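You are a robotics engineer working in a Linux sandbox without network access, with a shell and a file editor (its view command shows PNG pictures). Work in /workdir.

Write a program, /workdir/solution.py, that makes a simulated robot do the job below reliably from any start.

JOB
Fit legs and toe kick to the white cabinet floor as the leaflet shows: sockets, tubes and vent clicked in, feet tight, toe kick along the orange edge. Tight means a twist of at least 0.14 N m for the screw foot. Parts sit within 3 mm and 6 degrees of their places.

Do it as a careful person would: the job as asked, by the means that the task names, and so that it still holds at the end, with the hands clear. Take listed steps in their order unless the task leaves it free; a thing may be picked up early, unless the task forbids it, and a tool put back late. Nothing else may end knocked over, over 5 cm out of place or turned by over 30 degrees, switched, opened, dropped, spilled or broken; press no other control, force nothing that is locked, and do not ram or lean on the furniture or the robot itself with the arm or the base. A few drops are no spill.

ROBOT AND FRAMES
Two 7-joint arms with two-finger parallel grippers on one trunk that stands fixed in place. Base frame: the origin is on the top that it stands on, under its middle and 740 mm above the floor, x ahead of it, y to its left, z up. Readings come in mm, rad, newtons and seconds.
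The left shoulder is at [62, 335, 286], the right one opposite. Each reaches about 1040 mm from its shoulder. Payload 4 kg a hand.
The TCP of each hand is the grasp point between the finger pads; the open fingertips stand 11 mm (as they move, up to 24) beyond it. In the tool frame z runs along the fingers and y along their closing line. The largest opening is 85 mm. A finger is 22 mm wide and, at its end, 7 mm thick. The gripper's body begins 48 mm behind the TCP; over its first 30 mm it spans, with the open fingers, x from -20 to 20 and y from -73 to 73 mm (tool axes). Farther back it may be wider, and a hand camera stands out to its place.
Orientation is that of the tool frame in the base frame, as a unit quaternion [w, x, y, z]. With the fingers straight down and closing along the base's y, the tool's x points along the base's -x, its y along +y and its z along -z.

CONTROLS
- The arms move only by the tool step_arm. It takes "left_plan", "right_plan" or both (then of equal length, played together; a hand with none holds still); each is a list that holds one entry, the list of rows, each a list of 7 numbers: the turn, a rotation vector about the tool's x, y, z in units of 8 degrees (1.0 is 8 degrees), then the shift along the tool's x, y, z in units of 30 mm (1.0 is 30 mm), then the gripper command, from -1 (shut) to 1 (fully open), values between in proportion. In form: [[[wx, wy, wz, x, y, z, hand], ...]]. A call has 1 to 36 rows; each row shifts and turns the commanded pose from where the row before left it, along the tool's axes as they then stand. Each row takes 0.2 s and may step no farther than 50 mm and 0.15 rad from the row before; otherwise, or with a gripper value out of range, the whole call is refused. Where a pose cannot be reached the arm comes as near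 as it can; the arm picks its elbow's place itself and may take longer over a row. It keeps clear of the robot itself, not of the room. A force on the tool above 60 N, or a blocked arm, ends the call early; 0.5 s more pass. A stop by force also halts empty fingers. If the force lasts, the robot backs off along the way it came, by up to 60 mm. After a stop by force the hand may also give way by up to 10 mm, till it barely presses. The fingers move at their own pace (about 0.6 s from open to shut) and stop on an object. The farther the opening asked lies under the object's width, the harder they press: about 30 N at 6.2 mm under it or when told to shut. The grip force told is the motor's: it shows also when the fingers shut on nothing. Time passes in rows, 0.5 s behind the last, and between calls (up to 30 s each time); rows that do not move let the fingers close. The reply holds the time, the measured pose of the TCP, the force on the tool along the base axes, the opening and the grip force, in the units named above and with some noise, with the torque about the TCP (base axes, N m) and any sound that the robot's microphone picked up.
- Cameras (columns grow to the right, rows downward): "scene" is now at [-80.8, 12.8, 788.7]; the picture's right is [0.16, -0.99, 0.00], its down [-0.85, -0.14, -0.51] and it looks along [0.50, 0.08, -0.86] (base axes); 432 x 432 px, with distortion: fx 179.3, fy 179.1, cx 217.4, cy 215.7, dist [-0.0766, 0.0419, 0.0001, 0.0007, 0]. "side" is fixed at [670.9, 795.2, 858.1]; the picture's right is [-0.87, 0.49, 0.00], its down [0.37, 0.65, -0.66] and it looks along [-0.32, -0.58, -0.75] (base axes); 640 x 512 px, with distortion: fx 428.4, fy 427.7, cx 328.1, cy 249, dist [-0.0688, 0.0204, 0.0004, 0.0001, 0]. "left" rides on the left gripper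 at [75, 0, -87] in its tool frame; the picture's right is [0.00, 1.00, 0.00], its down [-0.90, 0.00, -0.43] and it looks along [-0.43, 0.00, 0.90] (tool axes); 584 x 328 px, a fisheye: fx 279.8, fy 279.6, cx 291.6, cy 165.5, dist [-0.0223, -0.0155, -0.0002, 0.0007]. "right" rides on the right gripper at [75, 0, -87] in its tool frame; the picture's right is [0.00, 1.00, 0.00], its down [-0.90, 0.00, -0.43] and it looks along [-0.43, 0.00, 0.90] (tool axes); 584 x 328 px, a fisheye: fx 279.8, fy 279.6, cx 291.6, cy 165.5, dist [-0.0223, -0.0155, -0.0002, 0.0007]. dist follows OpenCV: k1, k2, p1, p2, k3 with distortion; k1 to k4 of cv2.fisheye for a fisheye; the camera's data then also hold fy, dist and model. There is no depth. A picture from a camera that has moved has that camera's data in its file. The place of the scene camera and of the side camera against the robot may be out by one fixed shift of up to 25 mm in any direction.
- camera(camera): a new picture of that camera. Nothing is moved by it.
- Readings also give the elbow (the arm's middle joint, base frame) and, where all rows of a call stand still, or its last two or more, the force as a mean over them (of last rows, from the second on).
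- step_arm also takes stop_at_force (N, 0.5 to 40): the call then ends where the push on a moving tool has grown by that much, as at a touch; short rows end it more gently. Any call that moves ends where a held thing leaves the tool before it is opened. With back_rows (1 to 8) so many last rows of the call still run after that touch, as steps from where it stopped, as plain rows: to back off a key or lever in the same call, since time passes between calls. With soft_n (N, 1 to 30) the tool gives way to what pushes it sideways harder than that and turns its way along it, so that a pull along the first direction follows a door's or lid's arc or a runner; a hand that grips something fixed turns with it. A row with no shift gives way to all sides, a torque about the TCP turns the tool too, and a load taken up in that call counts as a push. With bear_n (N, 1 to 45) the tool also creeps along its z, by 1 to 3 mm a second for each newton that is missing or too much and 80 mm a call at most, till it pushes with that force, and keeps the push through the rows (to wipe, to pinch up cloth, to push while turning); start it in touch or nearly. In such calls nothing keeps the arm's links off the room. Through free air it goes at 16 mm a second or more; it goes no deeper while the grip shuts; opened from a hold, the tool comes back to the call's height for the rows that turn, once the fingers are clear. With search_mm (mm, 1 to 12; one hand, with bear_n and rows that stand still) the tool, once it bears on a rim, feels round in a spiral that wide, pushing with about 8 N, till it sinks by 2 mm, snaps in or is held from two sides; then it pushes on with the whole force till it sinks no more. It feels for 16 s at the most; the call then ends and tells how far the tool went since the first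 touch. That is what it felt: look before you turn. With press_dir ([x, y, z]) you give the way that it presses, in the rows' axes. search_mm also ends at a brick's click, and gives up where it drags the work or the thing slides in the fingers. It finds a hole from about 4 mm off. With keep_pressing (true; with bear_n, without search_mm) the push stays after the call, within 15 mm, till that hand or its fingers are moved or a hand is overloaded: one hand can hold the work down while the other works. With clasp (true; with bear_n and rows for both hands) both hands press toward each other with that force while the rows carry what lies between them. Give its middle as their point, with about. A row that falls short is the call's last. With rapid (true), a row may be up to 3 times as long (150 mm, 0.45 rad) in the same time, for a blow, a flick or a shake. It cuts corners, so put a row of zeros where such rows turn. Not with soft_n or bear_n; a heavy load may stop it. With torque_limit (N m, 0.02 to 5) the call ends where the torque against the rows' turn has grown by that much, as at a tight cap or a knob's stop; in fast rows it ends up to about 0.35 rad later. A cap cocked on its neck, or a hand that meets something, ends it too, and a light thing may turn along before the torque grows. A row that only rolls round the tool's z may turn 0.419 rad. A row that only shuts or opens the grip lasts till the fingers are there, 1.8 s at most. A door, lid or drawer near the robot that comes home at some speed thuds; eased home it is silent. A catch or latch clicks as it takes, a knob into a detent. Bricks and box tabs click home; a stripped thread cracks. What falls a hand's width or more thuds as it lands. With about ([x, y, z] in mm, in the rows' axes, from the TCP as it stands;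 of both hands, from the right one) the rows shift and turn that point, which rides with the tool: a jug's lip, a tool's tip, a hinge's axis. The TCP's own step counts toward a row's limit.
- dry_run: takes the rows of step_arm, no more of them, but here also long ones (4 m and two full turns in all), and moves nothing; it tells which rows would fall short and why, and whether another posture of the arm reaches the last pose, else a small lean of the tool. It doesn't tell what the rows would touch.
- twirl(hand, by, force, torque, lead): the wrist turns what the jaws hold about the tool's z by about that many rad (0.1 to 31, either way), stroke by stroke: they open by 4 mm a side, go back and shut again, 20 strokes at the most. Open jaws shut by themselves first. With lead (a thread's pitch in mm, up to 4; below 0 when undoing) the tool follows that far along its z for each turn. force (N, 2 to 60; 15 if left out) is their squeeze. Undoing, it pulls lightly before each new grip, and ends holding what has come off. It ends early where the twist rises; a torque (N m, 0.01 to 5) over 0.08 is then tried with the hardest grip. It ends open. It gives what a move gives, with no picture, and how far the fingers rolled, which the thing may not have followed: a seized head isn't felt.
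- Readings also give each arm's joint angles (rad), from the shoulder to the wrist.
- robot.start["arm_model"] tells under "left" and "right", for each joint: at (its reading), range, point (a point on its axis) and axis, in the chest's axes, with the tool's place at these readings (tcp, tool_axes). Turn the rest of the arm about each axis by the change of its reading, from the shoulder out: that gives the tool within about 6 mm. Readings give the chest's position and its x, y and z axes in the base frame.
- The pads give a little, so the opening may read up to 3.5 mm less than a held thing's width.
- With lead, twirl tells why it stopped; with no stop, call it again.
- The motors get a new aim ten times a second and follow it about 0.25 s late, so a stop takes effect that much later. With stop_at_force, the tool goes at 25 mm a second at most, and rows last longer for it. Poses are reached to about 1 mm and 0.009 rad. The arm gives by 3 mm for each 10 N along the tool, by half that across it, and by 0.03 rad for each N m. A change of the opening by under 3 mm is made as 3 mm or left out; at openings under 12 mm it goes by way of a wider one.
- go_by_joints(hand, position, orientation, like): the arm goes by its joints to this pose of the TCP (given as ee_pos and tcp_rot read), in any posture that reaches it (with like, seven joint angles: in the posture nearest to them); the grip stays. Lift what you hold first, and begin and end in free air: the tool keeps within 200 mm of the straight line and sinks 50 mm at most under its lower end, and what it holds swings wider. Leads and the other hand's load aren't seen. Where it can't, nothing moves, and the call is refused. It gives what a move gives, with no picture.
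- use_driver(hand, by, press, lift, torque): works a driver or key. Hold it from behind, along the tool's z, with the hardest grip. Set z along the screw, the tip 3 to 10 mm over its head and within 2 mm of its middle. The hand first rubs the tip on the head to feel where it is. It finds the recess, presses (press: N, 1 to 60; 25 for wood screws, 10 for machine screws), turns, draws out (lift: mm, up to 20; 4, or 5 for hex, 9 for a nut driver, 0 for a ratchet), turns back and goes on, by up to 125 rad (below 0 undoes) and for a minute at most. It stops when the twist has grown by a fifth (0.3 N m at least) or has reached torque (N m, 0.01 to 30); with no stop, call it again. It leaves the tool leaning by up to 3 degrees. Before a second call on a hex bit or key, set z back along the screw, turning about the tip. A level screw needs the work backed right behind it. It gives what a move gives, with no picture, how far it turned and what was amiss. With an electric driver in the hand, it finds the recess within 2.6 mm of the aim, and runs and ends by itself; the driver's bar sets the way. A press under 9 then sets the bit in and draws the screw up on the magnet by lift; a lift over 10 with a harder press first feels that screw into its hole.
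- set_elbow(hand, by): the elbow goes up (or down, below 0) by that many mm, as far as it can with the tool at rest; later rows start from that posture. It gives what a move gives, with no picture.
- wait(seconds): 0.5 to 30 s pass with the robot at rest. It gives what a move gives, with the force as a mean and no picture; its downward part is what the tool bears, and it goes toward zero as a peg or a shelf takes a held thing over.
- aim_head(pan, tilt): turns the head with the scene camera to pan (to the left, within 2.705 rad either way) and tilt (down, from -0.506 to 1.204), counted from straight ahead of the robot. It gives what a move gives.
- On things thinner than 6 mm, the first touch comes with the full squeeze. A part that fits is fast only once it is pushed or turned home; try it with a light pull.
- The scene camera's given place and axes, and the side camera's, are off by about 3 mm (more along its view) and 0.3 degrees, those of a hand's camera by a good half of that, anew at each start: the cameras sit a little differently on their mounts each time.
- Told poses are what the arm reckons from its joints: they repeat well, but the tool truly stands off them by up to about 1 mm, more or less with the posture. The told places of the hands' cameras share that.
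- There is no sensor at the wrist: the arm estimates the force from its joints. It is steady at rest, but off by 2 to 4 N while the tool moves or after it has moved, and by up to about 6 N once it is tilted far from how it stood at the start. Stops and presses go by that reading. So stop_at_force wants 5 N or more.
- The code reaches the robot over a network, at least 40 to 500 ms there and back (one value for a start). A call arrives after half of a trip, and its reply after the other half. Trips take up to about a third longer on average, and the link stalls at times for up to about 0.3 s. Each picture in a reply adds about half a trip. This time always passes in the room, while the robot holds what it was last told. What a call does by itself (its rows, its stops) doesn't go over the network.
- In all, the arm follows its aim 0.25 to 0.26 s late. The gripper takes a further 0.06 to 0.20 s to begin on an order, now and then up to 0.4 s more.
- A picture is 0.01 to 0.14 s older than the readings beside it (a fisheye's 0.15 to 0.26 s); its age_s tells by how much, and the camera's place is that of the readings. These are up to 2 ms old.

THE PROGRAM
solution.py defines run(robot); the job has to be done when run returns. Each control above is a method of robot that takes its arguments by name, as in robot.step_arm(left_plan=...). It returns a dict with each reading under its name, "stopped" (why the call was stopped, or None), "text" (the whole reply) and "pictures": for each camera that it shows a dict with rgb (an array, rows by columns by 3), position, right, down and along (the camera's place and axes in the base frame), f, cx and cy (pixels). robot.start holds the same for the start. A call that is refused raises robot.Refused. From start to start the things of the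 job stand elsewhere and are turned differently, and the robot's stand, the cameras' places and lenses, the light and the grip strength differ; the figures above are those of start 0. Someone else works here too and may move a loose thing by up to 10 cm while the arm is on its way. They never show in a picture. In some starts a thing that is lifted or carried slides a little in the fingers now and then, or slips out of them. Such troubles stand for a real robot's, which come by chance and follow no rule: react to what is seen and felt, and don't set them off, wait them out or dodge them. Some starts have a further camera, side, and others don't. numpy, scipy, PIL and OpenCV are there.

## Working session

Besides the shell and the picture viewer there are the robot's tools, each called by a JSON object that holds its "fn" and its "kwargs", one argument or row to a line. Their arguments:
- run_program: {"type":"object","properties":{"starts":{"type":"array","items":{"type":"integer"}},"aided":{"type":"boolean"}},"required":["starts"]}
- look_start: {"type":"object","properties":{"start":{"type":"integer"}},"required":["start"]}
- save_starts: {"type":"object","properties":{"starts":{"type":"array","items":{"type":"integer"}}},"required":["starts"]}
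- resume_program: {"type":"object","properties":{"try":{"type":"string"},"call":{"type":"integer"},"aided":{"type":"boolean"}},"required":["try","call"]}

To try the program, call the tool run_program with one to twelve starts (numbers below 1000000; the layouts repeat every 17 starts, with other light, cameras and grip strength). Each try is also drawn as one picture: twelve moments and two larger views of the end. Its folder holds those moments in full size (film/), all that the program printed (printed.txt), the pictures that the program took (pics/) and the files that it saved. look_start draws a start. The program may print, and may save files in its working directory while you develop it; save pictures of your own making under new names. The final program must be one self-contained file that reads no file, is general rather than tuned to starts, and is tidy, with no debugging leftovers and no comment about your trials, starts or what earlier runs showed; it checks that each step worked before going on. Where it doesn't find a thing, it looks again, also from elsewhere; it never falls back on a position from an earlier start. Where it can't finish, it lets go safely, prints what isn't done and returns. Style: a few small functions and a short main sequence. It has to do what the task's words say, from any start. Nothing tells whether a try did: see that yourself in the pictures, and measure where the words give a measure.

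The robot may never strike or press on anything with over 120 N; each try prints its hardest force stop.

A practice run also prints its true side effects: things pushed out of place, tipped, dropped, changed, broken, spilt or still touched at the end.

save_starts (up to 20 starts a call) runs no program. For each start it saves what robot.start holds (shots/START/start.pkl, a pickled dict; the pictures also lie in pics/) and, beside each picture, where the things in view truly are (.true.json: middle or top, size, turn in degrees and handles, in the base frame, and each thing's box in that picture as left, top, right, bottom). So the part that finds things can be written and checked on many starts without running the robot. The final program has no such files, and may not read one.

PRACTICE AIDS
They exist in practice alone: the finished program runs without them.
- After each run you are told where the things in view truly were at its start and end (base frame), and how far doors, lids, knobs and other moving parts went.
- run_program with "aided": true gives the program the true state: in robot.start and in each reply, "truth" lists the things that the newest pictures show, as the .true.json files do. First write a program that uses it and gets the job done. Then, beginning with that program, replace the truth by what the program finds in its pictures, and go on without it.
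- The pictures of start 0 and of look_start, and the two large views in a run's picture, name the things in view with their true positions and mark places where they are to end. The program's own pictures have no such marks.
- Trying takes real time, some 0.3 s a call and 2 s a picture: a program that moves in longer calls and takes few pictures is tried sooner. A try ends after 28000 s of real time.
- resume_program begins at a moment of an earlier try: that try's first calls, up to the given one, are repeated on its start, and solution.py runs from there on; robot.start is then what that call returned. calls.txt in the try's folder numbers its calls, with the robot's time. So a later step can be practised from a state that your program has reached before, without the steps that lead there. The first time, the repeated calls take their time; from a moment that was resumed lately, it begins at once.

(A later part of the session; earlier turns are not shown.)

{"fn": "run_program", "kwargs": {
  "starts": [300,301,302,303,304,305,306,307,308,309],
  "aided": true
}}

```text
start 300: the program ran to its end; ended at 2170 s after 700 calls; force stops 0; side effects: none; picture: runs/036_start300/film.png
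truly, at the start (base frame, mm): cabinet floor middle [324.0, 120.0, 9.0], turned -90.0 degrees; toe kick clip middle [427.0, 355.0, 14.0], turned -93.0 degrees; toe kick clip middle [546.0, 509.0, 14.0], turned -36.0 degrees; toe kick board middle [515.0, -170.0, 50.0], turned -90.0 degrees; leg socket middle [126.0, 490.0, 19.0], turned 73.0 degrees; leg tube middle [296.0, -254.0, 15.0], turned -26.0 degrees; screw foot middle [80.0, -186.0, 22.0], turned 5.0 degrees; leg socket middle [227.0, 382.0, 19.0], turned -144.0 degrees; leg tube middle [438.0, -308.0, 15.0], turned 36.0 degrees; screw foot middle [685.0, -108.0, 22.0], turned 8.0 degrees; leg socket middle [136.0, 206.0, 19.0], turned 148.0 degrees; leg tube middle [157.0, -359.0, 15.0], turned -97.0 degrees; screw foot middle [591.0, -162.0, 22.0], turned 128.0 degrees; leg socket middle [336.0, 406.0, 19.0], turned -17.0 degrees; leg tube middle [128.0, -48.0, 15.0], turned -91.0 degrees; screw foot middle [346.0, -355.0, 22.0], turned 146.0 degrees
truly, at the end (base frame, mm): cabinet floor middle [322.0, 120.0, 9.0], turned -92.0 degrees; toe kick clip middle [258.0, 246.0, 32.0], turned -91.0 degrees; toe kick clip middle [251.0, -4.0, 32.0], turned -91.0 degrees; toe kick board middle [226.0, 121.0, 66.0], turned 88.0 degrees; leg socket middle [260.0, -4.0, 26.0], turned -2.0 degrees; leg tube middle [386.0, 242.0, 62.0], turned -106.0 degrees; screw foot middle [267.0, 246.0, 93.0], turned -8.0 degrees; leg socket middle [268.0, 246.0, 26.0], turned 178.0 degrees; leg tube middle [267.0, 246.0, 62.0], turned -106.0 degrees; screw foot middle [385.0, 242.0, 93.0], turned 23.0 degrees; leg socket middle [378.0, -7.0, 26.0], turned 88.0 degrees; leg tube middle [260.0, -4.0, 62.0], turned 14.0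 degrees; screw foot middle [378.0, -7.0, 93.0], turned 129.0 degrees; leg socket middle [386.0, 243.0, 26.0], turned -2.0 degrees; leg tube middle [378.0, -7.0, 62.0], turned 75.0 degrees; screw foot middle [261.0, -4.0, 93.0], turned -93.0 degrees

start 301: the program ran to its end; ended at 7901 s after 2681 calls; force stops 0; side effects: none; picture: runs/036_start301/film.png
truly, at the start (base frame, mm): cabinet floor middle [237.0, 15.0, 9.0], turned -96.0 degrees; toe kick clip middle [442.0, 293.0, 14.0], turned -88.0 degrees; toe kick clip middle [347.0, 312.0, 14.0], turned -7.0 degrees; toe kick board middle [515.0, -270.0, 50.0], turned -90.0 degrees; leg socket middle [253.0, 384.0, 19.0], turned -165.0 degrees; leg tube middle [662.0, -240.0, 15.0], turned -137.0 degrees; screw foot middle [193.0, -238.0, 22.0], turned -173.0 degrees; leg socket middle [215.0, 266.0, 19.0], turned 153.0 degrees; leg tube middle [604.0, -128.0, 15.0], turned -65.0 degrees; screw foot middle [432.0, -485.0, 22.0], turned -178.0 degrees; leg socket middle [369.0, 454.0, 19.0], turned 101.0 degrees; leg tube middle [448.0, -148.0, 15.0], turned 140.0 degrees; screw foot middle [433.0, -247.0, 22.0], turned -90.0 degrees; leg socket middle [464.0, 369.0, 19.0], turned -7.0 degrees; leg tube middle [390.0, -396.0, 15.0], turned -103.0 degrees; screw foot middle [278.0, -324.0, 22.0], turned 82.0 degrees
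truly, at the end (base frame, mm): cabinet floor middle [232.0, 10.0, 9.0], turned -95.0 degrees; toe kick clip middle [154.0, -109.0, 32.0], turned -95.0 degrees; toe kick clip middle [175.0, 140.0, 32.0], turned -95.0 degrees; toe kick board middle [136.0, 17.0, 66.0], turned 85.0 degrees; leg socket middle [163.0, -110.0, 26.0], turned 175.0 degrees; leg tube middle [164.0, -110.0, 62.0], turned 85.0 degrees; screw foot middle [185.0, 137.0, 94.0], turned -102.0 degrees; leg socket middle [185.0, 139.0, 27.0], turned 175.0 degrees; leg tube middle [302.0, 129.0, 62.0], turned -80.0 degrees; screw foot middle [280.0, -120.0, 94.0], turned -77.0 degrees; leg socket middle [302.0, 129.0, 26.0], turned 85.0 degrees; leg tube middle [281.0, -120.0, 62.0], turned 70.0 degrees; screw foot middle [302.0, 129.0, 93.0], turned -64.0 degrees; leg socket middle [281.0, -120.0, 26.0], turned -95.0 degrees; leg tube middle [185.0, 138.0, 63.0], turned -65.0 degrees; screw foot middle [164.0, -110.0, 93.0], turned 20.0 degrees

start 302: the program ran to its end; ended at 2938 s after 905 calls; force stops 0; side effects: none; picture: runs/036_start302/film.png
truly, at the start (base frame, mm): cabinet floor middle [274.0, 170.0, 9.0], turned -90.0 degrees; toe kick clip middle [414.0, 416.0, 14.0], turned -97.0 degrees; toe kick clip middle [470.0, 553.0, 14.0], turned -88.0 degrees; toe kick board middle [465.0, -120.0, 50.0], turned -90.0 degrees; leg socket middle [118.0, 437.0, 19.0], turned 156.0 degrees; leg tube middle [435.0, 142.0, 15.0], turned -9.0 degrees; screw foot middle [80.0, 208.0, 22.0], turned -82.0 degrees; leg socket middle [145.0, 550.0, 19.0], turned 48.0 degrees; leg tube middle [120.0, 23.0, 15.0], turned -71.0 degrees; screw foot middle [250.0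, -292.0, 22.0], turned -114.0 degrees; leg socket middle [224.0, 519.0, 19.0], turned 89.0 degrees; leg tube middle [208.0, -72.0, 15.0], turned 29.0 degrees; screw foot middle [416.0, -305.0, 22.0], turned 3.0 degrees; leg socket middle [295.0, 399.0, 19.0], turned -61.0 degrees; leg tube middle [-3.0, -128.0, 15.0], turned -166.0 degrees; screw foot middle [383.0, -163.0, 22.0], turned -90.0 degrees
truly, at the end (base frame, mm): cabinet floor middle [270.0, 165.0, 9.0], turned -90.0 degrees; toe kick clip middle [202.0, 39.0, 32.0], turned -90.0 degrees; toe kick clip middle [203.0, 290.0, 32.0], turned -90.0 degrees; toe kick board middle [174.0, 165.0, 66.0], turned -90.0 degrees; leg socket middle [212.0, 290.0, 26.0], turned 90.0 degrees; leg tube middle [212.0, 290.0, 62.0], turned -165.0 degrees; screw foot middle [329.0, 290.0, 93.0], turned -36.0 degrees; leg socket middle [211.0, 40.0, 26.0], turned 0.0 degrees; leg tube middle [211.0, 40.0, 62.0], turned -120.0 degrees; screw foot middle [331.0, 39.0, 93.0], turned -79.0 degrees; leg socket middle [330.0, 40.0, 26.0], turned 90.0 degrees; leg tube middle [331.0, 39.0, 62.0], turned -135.0 degrees; screw foot middle [212.0, 290.0, 93.0], turned 13.0 degrees; leg socket middle [330.0, 290.0, 26.0], turned -90.0 degrees; leg tube middle [330.0, 290.0, 62.0], turned -29.0 degrees; screw foot middle [211.0, 40.0, 93.0], turned -57.0 degrees

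start 303: the program ran to its end; ended at 2192 s after 747 calls; force stops 0; side effects: none; picture: runs/036_start303/film.png
truly, at the start (base frame, mm): cabinet floor middle [324.0, 120.0, 9.0], turned -90.0 degrees; toe kick clip middle [428.0, 369.0, 14.0], turned 2.0 degrees; toe kick clip middle [376.0, 532.0, 14.0], turned 43.0 degrees; toe kick board middle [515.0, -170.0, 50.0], turned -90.0 degrees; leg socket middle [157.0, 122.0, 19.0], turned -73.0 degrees; leg tube middle [160.0, -248.0, 15.0], turned 144.0 degrees; screw foot middle [288.0, -202.0, 22.0], turned -96.0 degrees; leg socket middle [283.0, 373.0, 19.0], turned 106.0 degrees; leg tube middle [170.0, -64.0, 15.0], turned 61.0 degrees; screw foot middle [356.0, -279.0, 22.0], turned 21.0 degrees; leg socket middle [165.0, 350.0, 19.0], turned -17.0 degrees; leg tube middle [101.0, -164.0, 15.0], turned 11.0 degrees; screw foot middle [433.0, -147.0, 22.0], turned -90.0 degrees; leg socket middle [58.0, 165.0, 19.0], turned -95.0 degrees; leg tube middle [342.0, -390.0, 15.0], turned 102.0 degrees; screw foot middle [574.0, -166.0, 22.0], turned -134.0 degrees
truly, at the end (base frame, mm): cabinet floor middle [328.0, 117.0, 9.0], turned -91.0 degrees; toe kick clip middle [259.0, -8.0, 32.0], turned -91.0 degrees; toe kick clip middle [261.0, 244.0, 32.0], turned -91.0 degrees; toe kick board middle [232.0, 119.0, 66.0], turned -91.0 degrees; leg socket middle [269.0, -7.0, 26.0], turned -91.0 degrees; leg tube middle [269.0, -6.0, 62.0], turned 43.0 degrees; screw foot middle [387.0, -8.0, 93.0], turned -95.0 degrees; leg socket middle [390.0, 241.0, 26.0], turned 89.0 degrees; leg tube middle [390.0, 242.0, 62.0], turned -75.0 degrees; screw foot middle [270.0, -5.0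, 93.0], turned 82.0 degrees; leg socket middle [387.0, -8.0, 26.0], turned -91.0 degrees; leg tube middle [387.0, -8.0, 62.0], turned -121.0 degrees; screw foot middle [390.0, 242.0, 93.0], turned -12.0 degrees; leg socket middle [272.0, 243.0, 26.0], turned -91.0 degrees; leg tube middle [272.0, 243.0, 62.0], turned 45.0 degrees; screw foot middle [272.0, 243.0, 93.0], turned -118.0 degrees

start 304: the program ran to its end; ended at 3462 s after 1147 calls; force stops 0; side effects: none; picture: runs/036_start304/film.png
truly, at the start (base frame, mm): cabinet floor middle [253.0, -40.0, 9.0], turned -93.0 degrees; toe kick clip middle [168.0, 267.0, 14.0], turned -77.0 degrees; toe kick clip middle [383.0, 348.0, 14.0], turned -79.0 degrees; toe kick board middle [465.0, -320.0, 50.0], turned -90.0 degrees; leg socket middle [32.0, 209.0, 19.0], turned -5.0 degrees; leg tube middle [238.0, -275.0, 15.0], turned 4.0 degrees; screw foot middle [394.0, -421.0, 22.0], turned 44.0 degrees; leg socket middle [538.0, 395.0, 19.0], turned 144.0 degrees; leg tube middle [576.0, -321.0, 15.0], turned -82.0 degrees; screw foot middle [307.0, -419.0, 22.0], turned -174.0 degrees; leg socket middle [271.0, 218.0, 19.0], turned 20.0 degrees; leg tube middle [334.0, -527.0, 15.0], turned -177.0 degrees; screw foot middle [512.0, -364.0, 22.0], turned 95.0 degrees; leg socket middle [375.0, 231.0, 19.0], turned -146.0 degrees; leg tube middle [220.0, -462.0, 15.0], turned -53.0 degrees; screw foot middle [200.0, -348.0, 22.0], turned 17.0 degrees
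truly, at the end (base frame, mm): cabinet floor middle [250.0, -40.0, 9.0], turned -95.0 degrees; toe kick clip middle [191.0, 90.0, 32.0], turned -94.0 degrees; toe kick clip middle [172.0, -159.0, 32.0], turned -94.0 degrees; toe kick board middle [154.0, -32.0, 66.0], turned -94.0 degrees; leg socket middle [299.0, -169.0, 26.0], turned 175.0 degrees; leg tube middle [319.0, 80.0, 62.0], turned -50.0 degrees; screw foot middle [202.0, 90.0, 93.0], turned 57.0 degrees; leg socket middle [202.0, 90.0, 26.0], turned 85.0 degrees; leg tube middle [182.0, -159.0, 62.0], turned 115.0 degrees; screw foot middle [300.0, -169.0, 93.0], turned -70.0 degrees; leg socket middle [182.0, -159.0, 26.0], turned -5.0 degrees; leg tube middle [202.0, 90.0, 62.0], turned -65.0 degrees; screw foot middle [319.0, 81.0, 93.0], turned 107.0 degrees; leg socket middle [320.0, 80.0, 26.0], turned 175.0 degrees; leg tube middle [300.0, -169.0, 62.0], turned -65.0 degrees; screw foot middle [183.0, -159.0, 93.0], turned -62.0 degrees

start 305: the program ran to its end; ended at 1876 s after 663 calls; force stops 0; side effects: none; picture: runs/036_start305/film.png
truly, at the start (base frame, mm): cabinet floor middle [293.0, -211.0, 9.0], turned -94.0 degrees; toe kick clip middle [435.0, 114.0, 14.0], turned 100.0 degrees; toe kick clip middle [531.0, 275.0, 14.0], turned 7.0 degrees; toe kick board middle [515.0, -470.0, 50.0], turned -90.0 degrees; leg socket middle [148.0, 57.0, 19.0], turned 121.0 degrees; leg tube middle [166.0, -464.0, 15.0], turned -2.0 degrees; screw foot middle [439.0, -609.0, 22.0], turned 94.0 degrees; leg socket middle [199.0, 206.0, 19.0], turned 54.0 degrees; leg tube middle [275.0, -621.0, 15.0], turned 59.0 degrees; screw foot middle [328.0, -447.0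, 22.0], turned -90.0 degrees; leg socket middle [479.0, -198.0, 19.0], turned -159.0 degrees; leg tube middle [123.0, -611.0, 15.0], turned 155.0 degrees; screw foot middle [349.0, -654.0, 22.0], turned 88.0 degrees; leg socket middle [293.0, 135.0, 19.0], turned -15.0 degrees; leg tube middle [258.0, -525.0, 15.0], turned -61.0 degrees; screw foot middle [576.0, -353.0, 22.0], turned -33.0 degrees
truly, at the end (base frame, mm): cabinet floor middle [293.0, -210.0, 9.0], turned -93.0 degrees; toe kick clip middle [218.0, -332.0, 32.0], turned -93.0 degrees; toe kick clip middle [230.0, -81.0, 32.0], turned -93.0 degrees; toe kick board middle [196.0, -206.0, 66.0], turned -93.0 degrees; leg socket middle [359.0, -89.0, 26.0], turned 177.0 degrees; leg tube middle [359.0, -89.0, 62.0], turned 132.0 degrees; screw foot middle [358.0, -89.0, 93.0], turned -115.0 degrees; leg socket middle [228.0, -332.0, 26.0], turned 87.0 degrees; leg tube middle [228.0, -332.0, 62.0], turned -79.0 degrees; screw foot middle [346.0, -338.0, 93.0], turned -77.0 degrees; leg socket middle [345.0, -338.0, 26.0], turned 177.0 degrees; leg tube middle [241.0, -83.0, 62.0], turned 117.0 degrees; screw foot middle [241.0, -83.0, 93.0], turned -167.0 degrees; leg socket middle [241.0, -83.0, 26.0], turned -3.0 degrees; leg tube middle [346.0, -338.0, 62.0], turned 42.0 degrees; screw foot middle [228.0, -332.0, 93.0], turned -93.0 degrees

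start 306: the program ran to its end; ended at 2118 s after 713 calls; force stops 0; side effects: none; picture: runs/036_start306/film.png
truly, at the start (base frame, mm): cabinet floor middle [350.0, 147.0, 9.0], turned -82.0 degrees; toe kick clip middle [420.0, 456.0, 14.0], turned 112.0 degrees; toe kick clip middle [396.0, 645.0, 14.0], turned -13.0 degrees; toe kick board middle [515.0, -170.0, 50.0], turned -90.0 degrees; leg socket middle [137.0, 174.0, 19.0], turned -8.0 degrees; leg tube middle [265.0, -236.0, 15.0], turned -38.0 degrees; screw foot middle [138.0, -153.0, 22.0], turned 24.0 degrees; leg socket middle [135.0, 435.0, 19.0], turned 111.0 degrees; leg tube middle [136.0, 81.0, 15.0], turned -136.0 degrees; screw foot middle [211.0, -371.0, 22.0], turned -49.0 degrees; leg socket middle [162.0, 336.0, 19.0], turned 75.0 degrees; leg tube middle [244.0, -116.0, 15.0], turned 134.0 degrees; screw foot middle [369.0, -283.0, 22.0], turned -63.0 degrees; leg socket middle [256.0, 416.0, 19.0], turned 129.0 degrees; leg tube middle [311.0, -140.0, 15.0], turned 79.0 degrees; screw foot middle [364.0, -383.0, 22.0], turned -57.0 degrees
truly, at the end (base frame, mm): cabinet floor middle [348.0, 145.0, 9.0], turned -80.0 degrees; toe kick clip middle [301.0, 10.0, 32.0], turned -81.0 degrees; toe kick clip middle [260.0, 257.0, 32.0], turned -81.0 degrees; toe kick board middle [252.0, 130.0, 66.0], turned -81.0 degrees; leg socket middle [311.0, 12.0, 26.0], turned -80.0 degrees; leg tube middle [386.0, 278.0, 62.0], turned -111.0 degrees; screw foot middle [386.0, 278.0, 93.0], turned 159.0 degrees; leg socket middle [427.0, 32.0, 26.0], turned -80.0 degrees; leg tube middle [269.0, 258.0, 62.0], turned -111.0 degrees; screw foot middle [269.0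, 258.0, 93.0], turned -51.0 degrees; leg socket middle [269.0, 258.0, 26.0], turned 100.0 degrees; leg tube middle [311.0, 12.0, 62.0], turned -126.0 degrees; screw foot middle [310.0, 13.0, 93.0], turned -5.0 degrees; leg socket middle [386.0, 278.0, 26.0], turned 100.0 degrees; leg tube middle [427.0, 32.0, 62.0], turned 129.0 degrees; screw foot middle [427.0, 32.0, 93.0], turned -29.0 degrees

start 307: the program ran to its end; ended at 3001 s after 1065 calls; force stops 0; side effects: none; picture: runs/036_start307/film.png
truly, at the start (base frame, mm): cabinet floor middle [274.0, 170.0, 9.0], turned -90.0 degrees; toe kick clip middle [345.0, 504.0, 14.0], turned 86.0 degrees; toe kick clip middle [481.0, 585.0, 14.0], turned 40.0 degrees; toe kick board middle [465.0, -120.0, 50.0], turned -90.0 degrees; leg socket middle [50.0, 485.0, 19.0], turned 24.0 degrees; leg tube middle [222.0, -342.0, 15.0], turned 129.0 degrees; screw foot middle [102.0, 6.0, 22.0], turned -31.0 degrees; leg socket middle [162.0, 483.0, 19.0], turned 128.0 degrees; leg tube middle [62.0, -96.0, 15.0], turned -82.0 degrees; screw foot middle [520.0, -83.0, 22.0], turned 15.0 degrees; leg socket middle [104.0, 221.0, 19.0], turned -161.0 degrees; leg tube middle [159.0, -85.0, 15.0], turned -62.0 degrees; screw foot middle [263.0, -77.0, 22.0], turned 162.0 degrees; leg socket middle [257.0, 464.0, 19.0], turned 101.0 degrees; leg tube middle [100.0, -205.0, 15.0], turned -26.0 degrees; screw foot middle [330.0, -252.0, 22.0], turned -170.0 degrees
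truly, at the end (base frame, mm): cabinet floor middle [271.0, 170.0, 9.0], turned -90.0 degrees; toe kick clip middle [204.0, 295.0, 32.0], turned -91.0 degrees; toe kick clip middle [202.0, 45.0, 32.0], turned -91.0 degrees; toe kick board middle [175.0, 170.0, 66.0], turned -90.0 degrees; leg socket middle [330.0, 45.0, 26.0], turned 0.0 degrees; leg tube middle [213.0, 295.0, 62.0], turned 25.0 degrees; screw foot middle [213.0, 295.0, 93.0], turned 31.0 degrees; leg socket middle [212.0, 45.0, 26.0], turned 180.0 degrees; leg tube middle [331.0, 295.0, 62.0], turned 90.0 degrees; screw foot middle [330.0, 45.0, 93.0], turned 48.0 degrees; leg socket middle [213.0, 295.0, 26.0], turned 180.0 degrees; leg tube middle [330.0, 45.0, 62.0], turned -121.0 degrees; screw foot middle [213.0, 45.0, 93.0], turned 180.0 degrees; leg socket middle [331.0, 295.0, 26.0], turned 90.0 degrees; leg tube middle [212.0, 45.0, 62.0], turned -120.0 degrees; screw foot middle [332.0, 295.0, 93.0], turned -78.0 degrees

start 308: the program ran to its end; ended at 2228 s after 744 calls; force stops 0; side effects: none; picture: runs/036_start308/film.png
truly, at the start (base frame, mm): cabinet floor middle [338.0, -11.0, 9.0], turned -87.0 degrees; toe kick clip middle [425.0, 284.0, 14.0], turned -85.0 degrees; toe kick clip middle [566.0, 394.0, 14.0], turned 1.0 degrees; toe kick board middle [515.0, -270.0, 50.0], turned -90.0 degrees; leg socket middle [86.0, 139.0, 19.0], turned 51.0 degrees; leg tube middle [317.0, -506.0, 15.0], turned -125.0 degrees; screw foot middle [139.0, 15.0, 22.0], turned -159.0 degrees; leg socket middle [194.0, 324.0, 19.0], turned 10.0 degrees; leg tube middle [577.0, -142.0, 15.0], turned -9.0 degrees; screw foot middle [22.0, -234.0, 22.0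], turned 43.0 degrees; leg socket middle [317.0, 276.0, 19.0], turned 163.0 degrees; leg tube middle [217.0, -424.0, 15.0], turned -124.0 degrees; screw foot middle [76.0, -110.0, 22.0], turned 169.0 degrees; leg socket middle [321.0, 359.0, 19.0], turned 94.0 degrees; leg tube middle [161.0, -259.0, 15.0], turned 144.0 degrees; screw foot middle [361.0, -384.0, 22.0], turned 64.0 degrees
truly, at the end (base frame, mm): cabinet floor middle [330.0, -9.0, 9.0], turned -88.0 degrees; toe kick clip middle [266.0, -137.0, 32.0], turned -88.0 degrees; toe kick clip middle [258.0, 112.0, 32.0], turned -88.0 degrees; toe kick board middle [233.0, -12.0, 66.0], turned -88.0 degrees; leg socket middle [394.0, -132.0, 26.0], turned 92.0 degrees; leg tube middle [386.0, 119.0, 62.0], turned -90.0 degrees; screw foot middle [268.0, 113.0, 93.0], turned 161.0 degrees; leg socket middle [276.0, -136.0, 26.0], turned 2.0 degrees; leg tube middle [394.0, -132.0, 62.0], turned 77.0 degrees; screw foot middle [386.0, 119.0, 93.0], turned 108.0 degrees; leg socket middle [386.0, 118.0, 26.0], turned 92.0 degrees; leg tube middle [277.0, -136.0, 62.0], turned -13.0 degrees; screw foot middle [277.0, -136.0, 93.0], turned -170.0 degrees; leg socket middle [268.0, 114.0, 26.0], turned 92.0 degrees; leg tube middle [268.0, 114.0, 62.0], turned 47.0 degrees; screw foot middle [394.0, -132.0, 93.0], turned 129.0 degrees

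start 309: the program ran to its end; ended at 4749 s after 1592 calls; force stops 0; side effects: none; picture: runs/036_start309/film.png
truly, at the start (base frame, mm): cabinet floor middle [341.0, -185.0, 9.0], turned -90.0 degrees; toe kick clip middle [441.0, 105.0, 14.0], turned -90.0 degrees; toe kick clip middle [364.0, 198.0, 14.0], turned -91.0 degrees; toe kick board middle [515.0, -470.0, 50.0], turned -90.0 degrees; leg socket middle [111.0, 69.0, 19.0], turned -74.0 degrees; leg tube middle [91.0, -475.0, 15.0], turned 46.0 degrees; screw foot middle [606.0, -441.0, 22.0], turned 140.0 degrees; leg socket middle [233.0, 62.0, 19.0], turned 144.0 degrees; leg tube middle [255.0, -577.0, 15.0], turned -52.0 degrees; screw foot middle [431.0, -616.0, 22.0], turned -148.0 degrees; leg socket middle [316.0, 50.0, 19.0], turned 91.0 degrees; leg tube middle [159.0, -691.0, 15.0], turned 175.0 degrees; screw foot middle [328.0, -680.0, 22.0], turned 173.0 degrees; leg socket middle [425.0, 288.0, 19.0], turned -47.0 degrees; leg tube middle [317.0, -516.0, 38.0], turned 146.0 degrees; screw foot middle [288.0, -415.0, 22.0], turned 73.0 degrees
truly, at the end (base frame, mm): cabinet floor middle [334.0, -188.0, 9.0], turned -87.0 degrees; toe kick clip middle [270.0, -316.0, 32.0], turned -87.0 degrees; toe kick clip middle [259.0, -67.0, 32.0], turned -87.0 degrees; toe kick board middle [235.0, -193.0, 66.0], turned -87.0 degrees; leg socket middle [281.0, -316.0, 26.0], turned 2.0 degrees; leg tube middle [281.0, -316.0, 62.0], turned -104.0 degrees; screw foot middle [403.0, -41.0, 98.0], turned -126.0 degrees; leg socket middle [391.0, -56.0, 34.0], turned -179.0 degrees; leg tube middle [270.0, -65.0, 62.0], turned 106.0 degrees; screw foot middle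 [270.0, -65.0, 93.0], turned -142.0 degrees; leg socket middle [270.0, -66.0, 26.0], turned 93.0 degrees; leg tube middle [398.0, -48.0, 68.0], turned 109.0 degrees; screw foot middle [399.0, -310.0, 93.0], turned 178.0 degrees; leg socket middle [399.0, -310.0, 26.0], turned 3.0 degrees; leg tube middle [399.0, -310.0, 62.0], turned 149.0 degrees; screw foot middle [281.0, -316.0, 93.0], turned 48.0 degrees
```

```bash
cd /workdir; for d in runs/036*; do echo "== $d"; awk '{ if ($1 ~ /^[0-9]+$/) n=$1 } /INJECT/{on=1} on && /TROUBLE|INJECT|INSPECT|Error|DRAG|PRINT (Not|All)|gap snap/{ s=$0; sub(/^ *(\. gap|\.|!! TROUBLE)/,"",s); sub(/ranked gap INSPECT/,"INS",s); sub(/toolz.*/,"",s); if (s!=last) printf "%d:%s\n", n, substr(s,1,130); last=s }' $d/log.txt | grep -v "no way there" | head -24; grep "PRINT \(Not\|All\)" $d/log.txt; done
```

```text
== runs/036_start300
521: INJECT vent at (41.8,-110.1)
524: the vent has slipped out
547: INS 0.81(313,22,32,u-0.29) 0.66(321,21,29,u-0.29) vent(313.2,22.8,32.3) yaw171.7 up-0.29 
595: INJECT vent at (32.6,-56.2)
598: the vent has slipped out
616: INS 0.29(400,-121,9,u0.00) 0.26(400,-122,9,u-0.21) vent(400.4,-121.5,9.5) yaw-90.0 up0.00 
631: INS 0.41(312,38,36,u1.00) 0.41(312,38,36,u-1.00) vent(312.6,38.7,37.0) yaw26.1 up1.00 
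636: choose 0.5 left vent(312.6,38.7,37.0) yaw26.1 up1.00 fit=DRAG[10. 40.] w0 
671: INS 0.44(302,49,35,u0.96) 0.44(302,49,35,u-0.96) vent(302.3,49.4,35.6) yaw25.7 up0.96 
692: snap_in (0.4,-0.3,-0.3) clicks 1
699: PRINT All parts are fitted.
  . gap PRINT All parts are fitted.
== runs/036_start301
422: INJECT vent at (-82.1,71.7)
425: the vent has slipped out
442: INS 0.63(78,22,18,u1.00) 0.63(78,22,18,u-1.00) vent(78.7,22.2,19.0) yaw11.6 up1.00 
449: no way to grasp a vent
597: INS 0.60(78,22,19,u-1.00) 0.48(78,22,19,u1.00) vent(78.6,22.1,19.0) yaw-168.3 up-1.00 
597: no way to grasp a vent
656: INS 0.58(78,22,19,u-1.00) 0.49(78,22,19,u1.00) vent(78.4,22.4,19.0) yaw-168.3 up-1.00 
656: no way to grasp a vent
714: INS 0.53(78,22,19,u-1.00) 0.49(78,22,19,u1.00) vent(78.5,22.4,19.0) yaw-168.3 up-1.00 
714: no way to grasp a vent
770: INS 0.21(135,-153,78,u0.00) 0.14(129,-139,78,u0.00) vent(135.8,-153.5,78.5) yaw84.4 up0.00 
780: INS 0.20(517,-203,2,u0.12) 0.20(517,-203,2,u-0.12) vent(517.2,-203.7,2.1) yaw-180.0 up0.12 
790: INS 0.32(516,-335,0,u-0.17) 0.31(516,-335,0,u0.16) vent(516.6,-335.1,-0.8) yaw175.5 up-0.17 
790: no way to grasp a vent
845: INS 0.33(517,-335,1,u0.14) 0.29(517,-335,1,u-0.14) vent(517.3,-335.8,1.5) yaw167.8 up0.14 
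845: no way to grasp a vent
906: INS 0.25(516,-306,1,u0.13) 0.25(516,-306,1,u-0.13) vent(517.0,-306.4,1.6) yaw164.9 up0.13 
916: INS 0.48(78,22,19,u-1.00) 0.48(78,22,19,u1.00) vent(78.4,22.4,19.0) yaw-168.5 up-1.00 
916: no way to grasp a vent
974: INS 0.25(517,-336,1,u-0.13) 0.25(517,-336,1,u0.13) vent(517.1,-336.2,1.6) yaw167.7 up-0.13 
984: INS 0.30(517,-295,0,u-0.14) 0.30(517,-294,0,u0.14) vent(517.2,-295.0,0.8) yaw-172.9 up-0.14 
984: no way to grasp a vent
1039: INS 0.25(516,-336,0,u-0.13) 0.23(516,-336,0,u0.13) vent(516.9,-336.3,0.3) yaw-178.9 up-0.13 
1049: INS 0.19(517,-203,2,u-0.11) 0.19(517,-203,2,u0.11) vent(517.1,-203.4,2.2) yaw177.9 up-0.11 
  . gap PRINT Not finished: a vent could not be fitted. Not fitted: vent x1.
== runs/036_start302
605: INJECT vent at (34.1,30.6)
608: the vent has slipped out
626: INS 0.85(289,227,27,u0.00) 0.63(288,240,26,u-0.02) vent(289.0,227.9,27.5) yaw4.4 up0.00 
732: INJECT vent at (1.5,-91.8)
735: the vent has slipped out
755: INS 0.15(217,146,78,u0.00) 0.14(205,152,78,u0.00) vent(217.4,146.0,78.5) yaw52.0 up0.00 
767: INS 0.07(197,177,37,u0.98) 0.07(197,177,37,u-0.98) vent(197.6,177.3,37.8) yaw-176.4 up0.98 
778: INS 0.39(308,-143,9,u0.16) 0.32(308,-143,10,u-0.14) vent(308.0,-143.9,9.8) yaw178.7 up0.16 
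781: no way to grasp a vent
861: the fingers did not get hold of the vent
885: snap_in (0.6,2.4,-1.9) clicks 1
903: PRINT All parts are fitted.
  . gap PRINT All parts are fitted.
== runs/036_start303
484: INJECT vent at (23.8,97.3)
487: the vent has slipped out
505: INS 0.51(329,328,19,u0.05) 0.44(329,329,9,u0.00) vent(329.7,328.3,19.6) yaw-68.8 up0.05 
551: INJECT vent at (-55.4,-36.8)
554: the vent has slipped out
577: INS 0.04(239,34,78,u0.00) 0.04(243,27,78,u0.00) vent(239.6,34.2,78.5) yaw-1.2 up0.00 
596: INS 0.11(186,-68,60,u0.00) 0.04(249,-56,36,u1.00) vent(186.4,-68.9,60.5) yaw112.2 up0.00 
611: INS 0.24(243,279,78,u0.00) 0.12(245,288,78,u0.00) vent(243.8,279.7,78.5) yaw80.8 up0.00 
727: snap_in (-0.0,-0.1,-1.2) clicks 1
745: PRINT All parts are fitted.
  . gap PRINT All parts are fitted.
== runs/036_start304
458: INJECT vent at (26.4,114.4)
461: the vent has slipped out
479: INS 0.33(228,52,37,u1.00) 0.15(247,54,37,u-1.00) vent(228.2,53.0,37.0) yaw142.6 up1.00 
482: choose 0.9 right vent(228.2,53.0,37.0) yaw142.6 up1.00 fit=DRAG[ 40. -70.] w0 
515: INS 0.41(477,-22,11,u1.00) 0.40(477,0,11,u1.00) vent(477.3,-22.1,11.3) yaw179.0 up1.00 
515: no way to grasp a vent
571: INS 0.34(466,-385,1,u-0.16) 0.34(466,-385,1,u0.16) vent(466.6,-385.5,1.0) yaw-179.4 up-0.16 
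571: no way to grasp a vent
632: INS 0.26(465,-387,3,u0.15) 0.22(465,-387,3,u-0.15) vent(465.1,-387.6,3.6) yaw-156.2 up0.15 
642: INS 0.24(147,-191,78,u0.00) 0.09(160,-159,78,u0.00) vent(147.7,-191.3,78.5) yaw-32.0 up0.00 
653: INS 0.19(466,-246,9,u0.00) 0.12(471,-212,60,u0.00) vent(466.6,-246.9,9.5) yaw-0.1 up0.00 
702: INS 0.33(466,-386,1,u0.15) 0.30(466,-386,1,u-0.15) vent(466.8,-386.4,1.5) yaw-174.0 up0.15 
702: no way to grasp a vent
758: INS 0.29(466,-385,0,u0.15) 0.20(466,-387,9,u0.00) vent(466.9,-385.8,1.0) yaw-178.9 up0.15 
768: INS 0.12(139,-620,6,u-1.00) 0.11(116,-620,6,u1.00) vent(139.8,-620.0,6.5) yaw-90.0 up-1.00 
779: INS 0.16(466,-246,9,u0.00) 0.14(466,-216,60,u0.00) vent(466.5,-246.9,9.5) yaw-180.0 up0.00 
833: INS 0.05(-43,-74,60,u0.00) 0.02(-76,-87,60,u0.00) vent(-43.9,-74.9,60.5) yaw10.1 up0.00 
846: INS 0.15(-46,562,18,u1.00) 0.15(-46,562,18,u-1.00) vent(-46.4,562.7,19.0) yaw90.9 up1.00 
858: INS 0.22(143,-196,78,u0.00) 0.17(146,-188,78,u0.00) vent(143.7,-196.8,78.5) yaw74.8 up0.00 
908: INS 0.35(466,-359,0,u-0.17) 0.30(466,-389,0,u-0.16) vent(466.3,-359.8,-0.6) yaw179.3 up-0.17 
908: no way to grasp a vent
966: INS 0.20(216,427,60,u0.00) 0.18(255,410,9,u0.00) vent(217.0,427.4,60.5) yaw161.9 up0.00 
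977: INS 0.12(200,-620,7,u-1.00) 0.12(200,-620,7,u1.00) vent(200.7,-620.2,7.2) yaw-90.1 up-1.00 
988: INS 0.22(317,141,18,u1.00) 0.21(317,141,18,u-1.00) vent(317.8,141.3,19.0) yaw85.3 up1.00 
  . gap PRINT Not finished: no vent is to be found. Not fitted: vent x1.
== runs/036_start305
423: INJECT vent at (-95.9,-127.7)
426: the vent has slipped out
448: INS 0.56(128,-403,9,u0.00) 0.16(132,-437,9,u0.00) vent(128.7,-403.4,9.5) yaw6.0 up0.00 
500: INS 0.77(373,129,9,u0.00) 0.31(387,123,19,u-1.00) vent(373.6,129.7,9.5) yaw44.4 up0.00 
539: INJECT vent at (47.2,140.4)
542: the vent has slipped out
565: INS 0.84(288,-23,22,u0.04) 0.31(293,-21,19,u1.00) vent(288.5,-23.9,22.7) yaw-93.1 up0.04 
642: snap_in (0.9,-3.6,-2.1) clicks 1
661: PRINT All parts are fitted.
  . gap PRINT All parts are fitted.
== runs/036_start306
529: INJECT vent at (27.2,-47.8)
532: the vent has slipped out
550: INS 0.38(301,108,36,u1.00) 0.32(310,131,36,u1.00) vent(301.5,108.0,37.0) yaw159.9 up1.00 
568: INJECT vent at (30.7,47.4)
571: the vent has slipped out
590: INS 0.96(338,196,27,u0.00) 0.78(340,185,27,u0.00) vent(339.0,196.4,27.5) yaw5.9 up0.00 
704: snap_in (-0.1,-0.6,0.3) clicks 1
711: PRINT All parts are fitted.
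  . gap PRINT All parts are fitted.
== runs/036_start307
505: INJECT vent at (21.2,-92.8)
508: the vent has slipped out
530: INS 0.88(263,97,27,u0.00) 0.71(259,108,27,u0.00) vent(263.3,97.8,27.5) yaw-163.3 up0.00 
536: choose 6.4 right vent(263.3,97.8,27.5) yaw-163.3 up0.00 fit=DRAG[20. 30.] w0 
568: INS 0.87(269,104,27,u0.00) 0.65(265,120,27,u0.00) vent(269.2,104.7,27.5) yaw-166.0 up0.00 
630: INJECT vent at (-94.1,31.4)
633: the vent has slipped out
649: INS 0.06(169,344,19,u1.00) 0.05(168,344,19,u-1.00) vent(169.8,344.6,19.0) yaw85.8 up1.00 
661: INS 0.12(223,30,78,u0.00) 0.10(257,-16,18,u-1.00) vent(223.7,30.7,78.5) yaw107.9 up0.00 
674: INS 0.11(254,315,78,u0.00) 0.02(238,335,27,u0.00) vent(254.1,315.5,78.5) yaw-46.3 up0.00 
720: no way to grasp a vent
788: INS 0.32(467,-161,2,u0.20) 0.28(468,-190,2,u-0.20) vent(467.9,-161.9,3.0) yaw-178.3 up0.20 
788: no way to grasp a vent
838: INS 0.05(-70,-102,60,u0.00) 0.00(-75,-76,60,u0.00) vent(-70.7,-102.6,60.5) yaw-53.4 up0.00 
851: INS 0.20(409,785,7,u0.42) 0.14(395,764,19,u-1.00) vent(409.8,785.6,7.7) yaw65.0 up0.42 
861: INS 0.15(-46,761,18,u-1.00) 0.15(-46,761,18,u1.00) vent(-46.6,761.8,18.3) yaw-89.3 up-1.00 
914: INS 0.17(367,765,21,u1.00) 0.11(368,764,19,u-1.00) vent(367.5,765.2,21.8) yaw90.1 up1.00 
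924: INS 0.26(415,788,1,u0.41) 0.14(404,764,19,u1.00) vent(415.6,788.2,1.6) yaw90.5 up0.41 
939: INS 0.09(213,34,78,u0.00) 0.09(211,-14,19,u-1.00) vent(213.8,34.5,78.5) yaw143.4 up0.00 
983: choose 6.4 right vent(242.5,146.7,27.5) yaw18.4 up0.00 fit=DRAG[20. 40.] w0 
1045: snap_in (0.5,3.1,-1.9) clicks 1
1063: PRINT All parts are fitted.
  . gap PRINT All parts are fitted.
== runs/036_start308
471: INJECT vent at (-54.9,53.8)
474: the vent has slipped out
495: INS 0.92(382,-44,27,u0.00) 0.70(393,-52,27,u0.00) vent(382.4,-44.0,27.5) yaw53.5 up0.00 
540: INJECT vent at (-60.4,-83.1)
543: the vent has slipped out
564: INS 0.13(286,81,78,u0.00) 0.10(271,56,36,u1.00) vent(286.6,81.3,78.5) yaw-3.9 up0.00 
576: INS 0.12(253,17,37,u-1.00) 0.12(254,18,36,u1.00) vent(253.7,17.3,37.0) yaw-175.8 up-1.00 
590: INS 0.13(447,-155,85,u-0.02) 0.13(448,-154,76,u-0.08) vent(447.8,-155.8,85.2) yaw-11.6 up-0.02 
724: snap_in (0.4,0.0,-1.7) clicks 1
742: PRINT All parts are fitted.
  . gap PRINT All parts are fitted.
== runs/036_start309
446: INJECT vent at (-1.0,110.3)
449: the vent has slipped out
470: INS 0.86(318,-252,27,u0.00) 0.63(314,-238,27,u0.00) vent(318.4,-252.5,27.5) yaw15.2 up0.00 
476: choose 6.4 left vent(318.4,-252.5,27.5) yaw15.2 up0.00 fit=DRAG[20. 20.] w0 
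551: INJECT vent at (-37.9,-44.7)
554: the vent has slipped out
572: INS 0.18(273,-232,78,u0.00) 0.17(269,-241,78,u0.00) vent(273.7,-232.3,78.5) yaw-154.4 up0.00 
587: INS 0.10(363,-306,78,u0.00) 0.06(403,-286,37,u1.00) vent(363.5,-306.3,78.5) yaw58.4 up0.00 
599: INS 0.23(292,-285,76,u0.00) 0.22(298,-278,78,u0.00) vent(292.3,-285.2,76.1) yaw-137.8 up0.00 
652: INS 0.31(400,-536,10,u-0.13) 0.31(400,-536,10,u0.13) vent(400.6,-536.7,10.9) yaw-89.1 up-0.13 
657: no way to grasp a vent
716: INS 0.31(400,-537,10,u0.14) 0.27(400,-537,10,u-0.14) vent(400.4,-537.3,10.5) yaw-89.1 up0.14 
716: no way to grasp a vent
770: INS 0.32(518,-514,2,u0.16) 0.27(519,-538,11,u-0.18) vent(518.1,-514.7,2.3) yaw-178.9 up0.16 
770: no way to grasp a vent
837: INS 0.32(518,-533,2,u-0.19) 0.31(518,-535,2,u0.20) vent(518.1,-533.2,3.0) yaw177.6 up-0.19 
837: no way to grasp a vent
886: choose 6.1 right vent(442.7,-494.4,9.5) yaw-0.3 up0.00 fit=DRAG[  0. -50.] w0 
908: INS 0.31(400,-423,11,u0.10) 0.15(400,-421,18,u-1.00) vent(400.3,-423.1,11.0) yaw89.4 up0.10 
918: the fingers did not get hold of the vent
943: INS 0.36(517,-508,0,u-0.15) 0.34(517,-503,1,u0.14) vent(517.8,-508.0,0.3) yaw174.9 up-0.15 
943: no way to grasp a vent
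996: INS 0.34(518,-535,1,u0.16) 0.31(517,-508,0,u-0.18) vent(518.2,-535.4,1.6) yaw173.3 up0.16 
996: no way to grasp a vent
  . gap PRINT Not finished: a vent could not be fitted. Not fitted: vent x1.
```

```bash
cd /workdir; ls; wc -l src/*; cat mk.sh
```

```text
__pycache__
core.py
dev.py
e1.py
ed.py
ends.py
ev.py
ev2.py
ex0.py
kin0.py
lg.sh
lib0.py
mk.sh
mv0.py
pics
pics.py
runs
sheet.py
shots
sm.sh
solution.py
src
src_v1
start0
t1.py
t2.py
t_108.py
t_74.py
t_arm.py
t_b1.py
t_b2.py
t_b3.py
t_b4.py
t_b5.py
t_b6.py
t_b7.py
t_cal.py
t_ch.py
t_co.py
t_co2.py
t_col.py
t_dim.py
t_find.py
t_fv.py
t_fv2.py
t_g.py
t_held.py
t_ins.py
t_mask.py
t_mb.py
t_mb2.py
t_mem.py
t_pan.py
t_peg.py
t_plan.py
t_rrt.py
t_see.py
t_sl.py
t_sv.py
t_vent.py
t_vh.py
t_x.py
tidy_v1.py
truth.py
tt.py
v
   185 src/a_geom.py
   129 src/b_parts.py
   263 src/c_arm.py
   342 src/d_vision.py
   161 src/e_find.py
    91 src/f_plan.py
   267 src/g_place.py
   483 src/h_job.py
    24 src/x_drop.py
    46 src/x_exp.py
    34 src/x_full.py
    79 src/x_log.py
    35 src/x_plain.py
    32 src/x_survey.py
    11 src/x_vd.py
  2182 total
#!/bin/bash
# mk.sh [state file]: dev build
cd /workdir; cat src/[a-h]_*.py src/x_log.py > solution.py
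if [ -n "$1" ]; then echo "BLOB='$(base64 -w0 $1)'" >> solution.py; else echo "BLOB=None" >> solution.py; fi
cat src/x_exp.py >> solution.py; python3 -m py_compile solution.py
```

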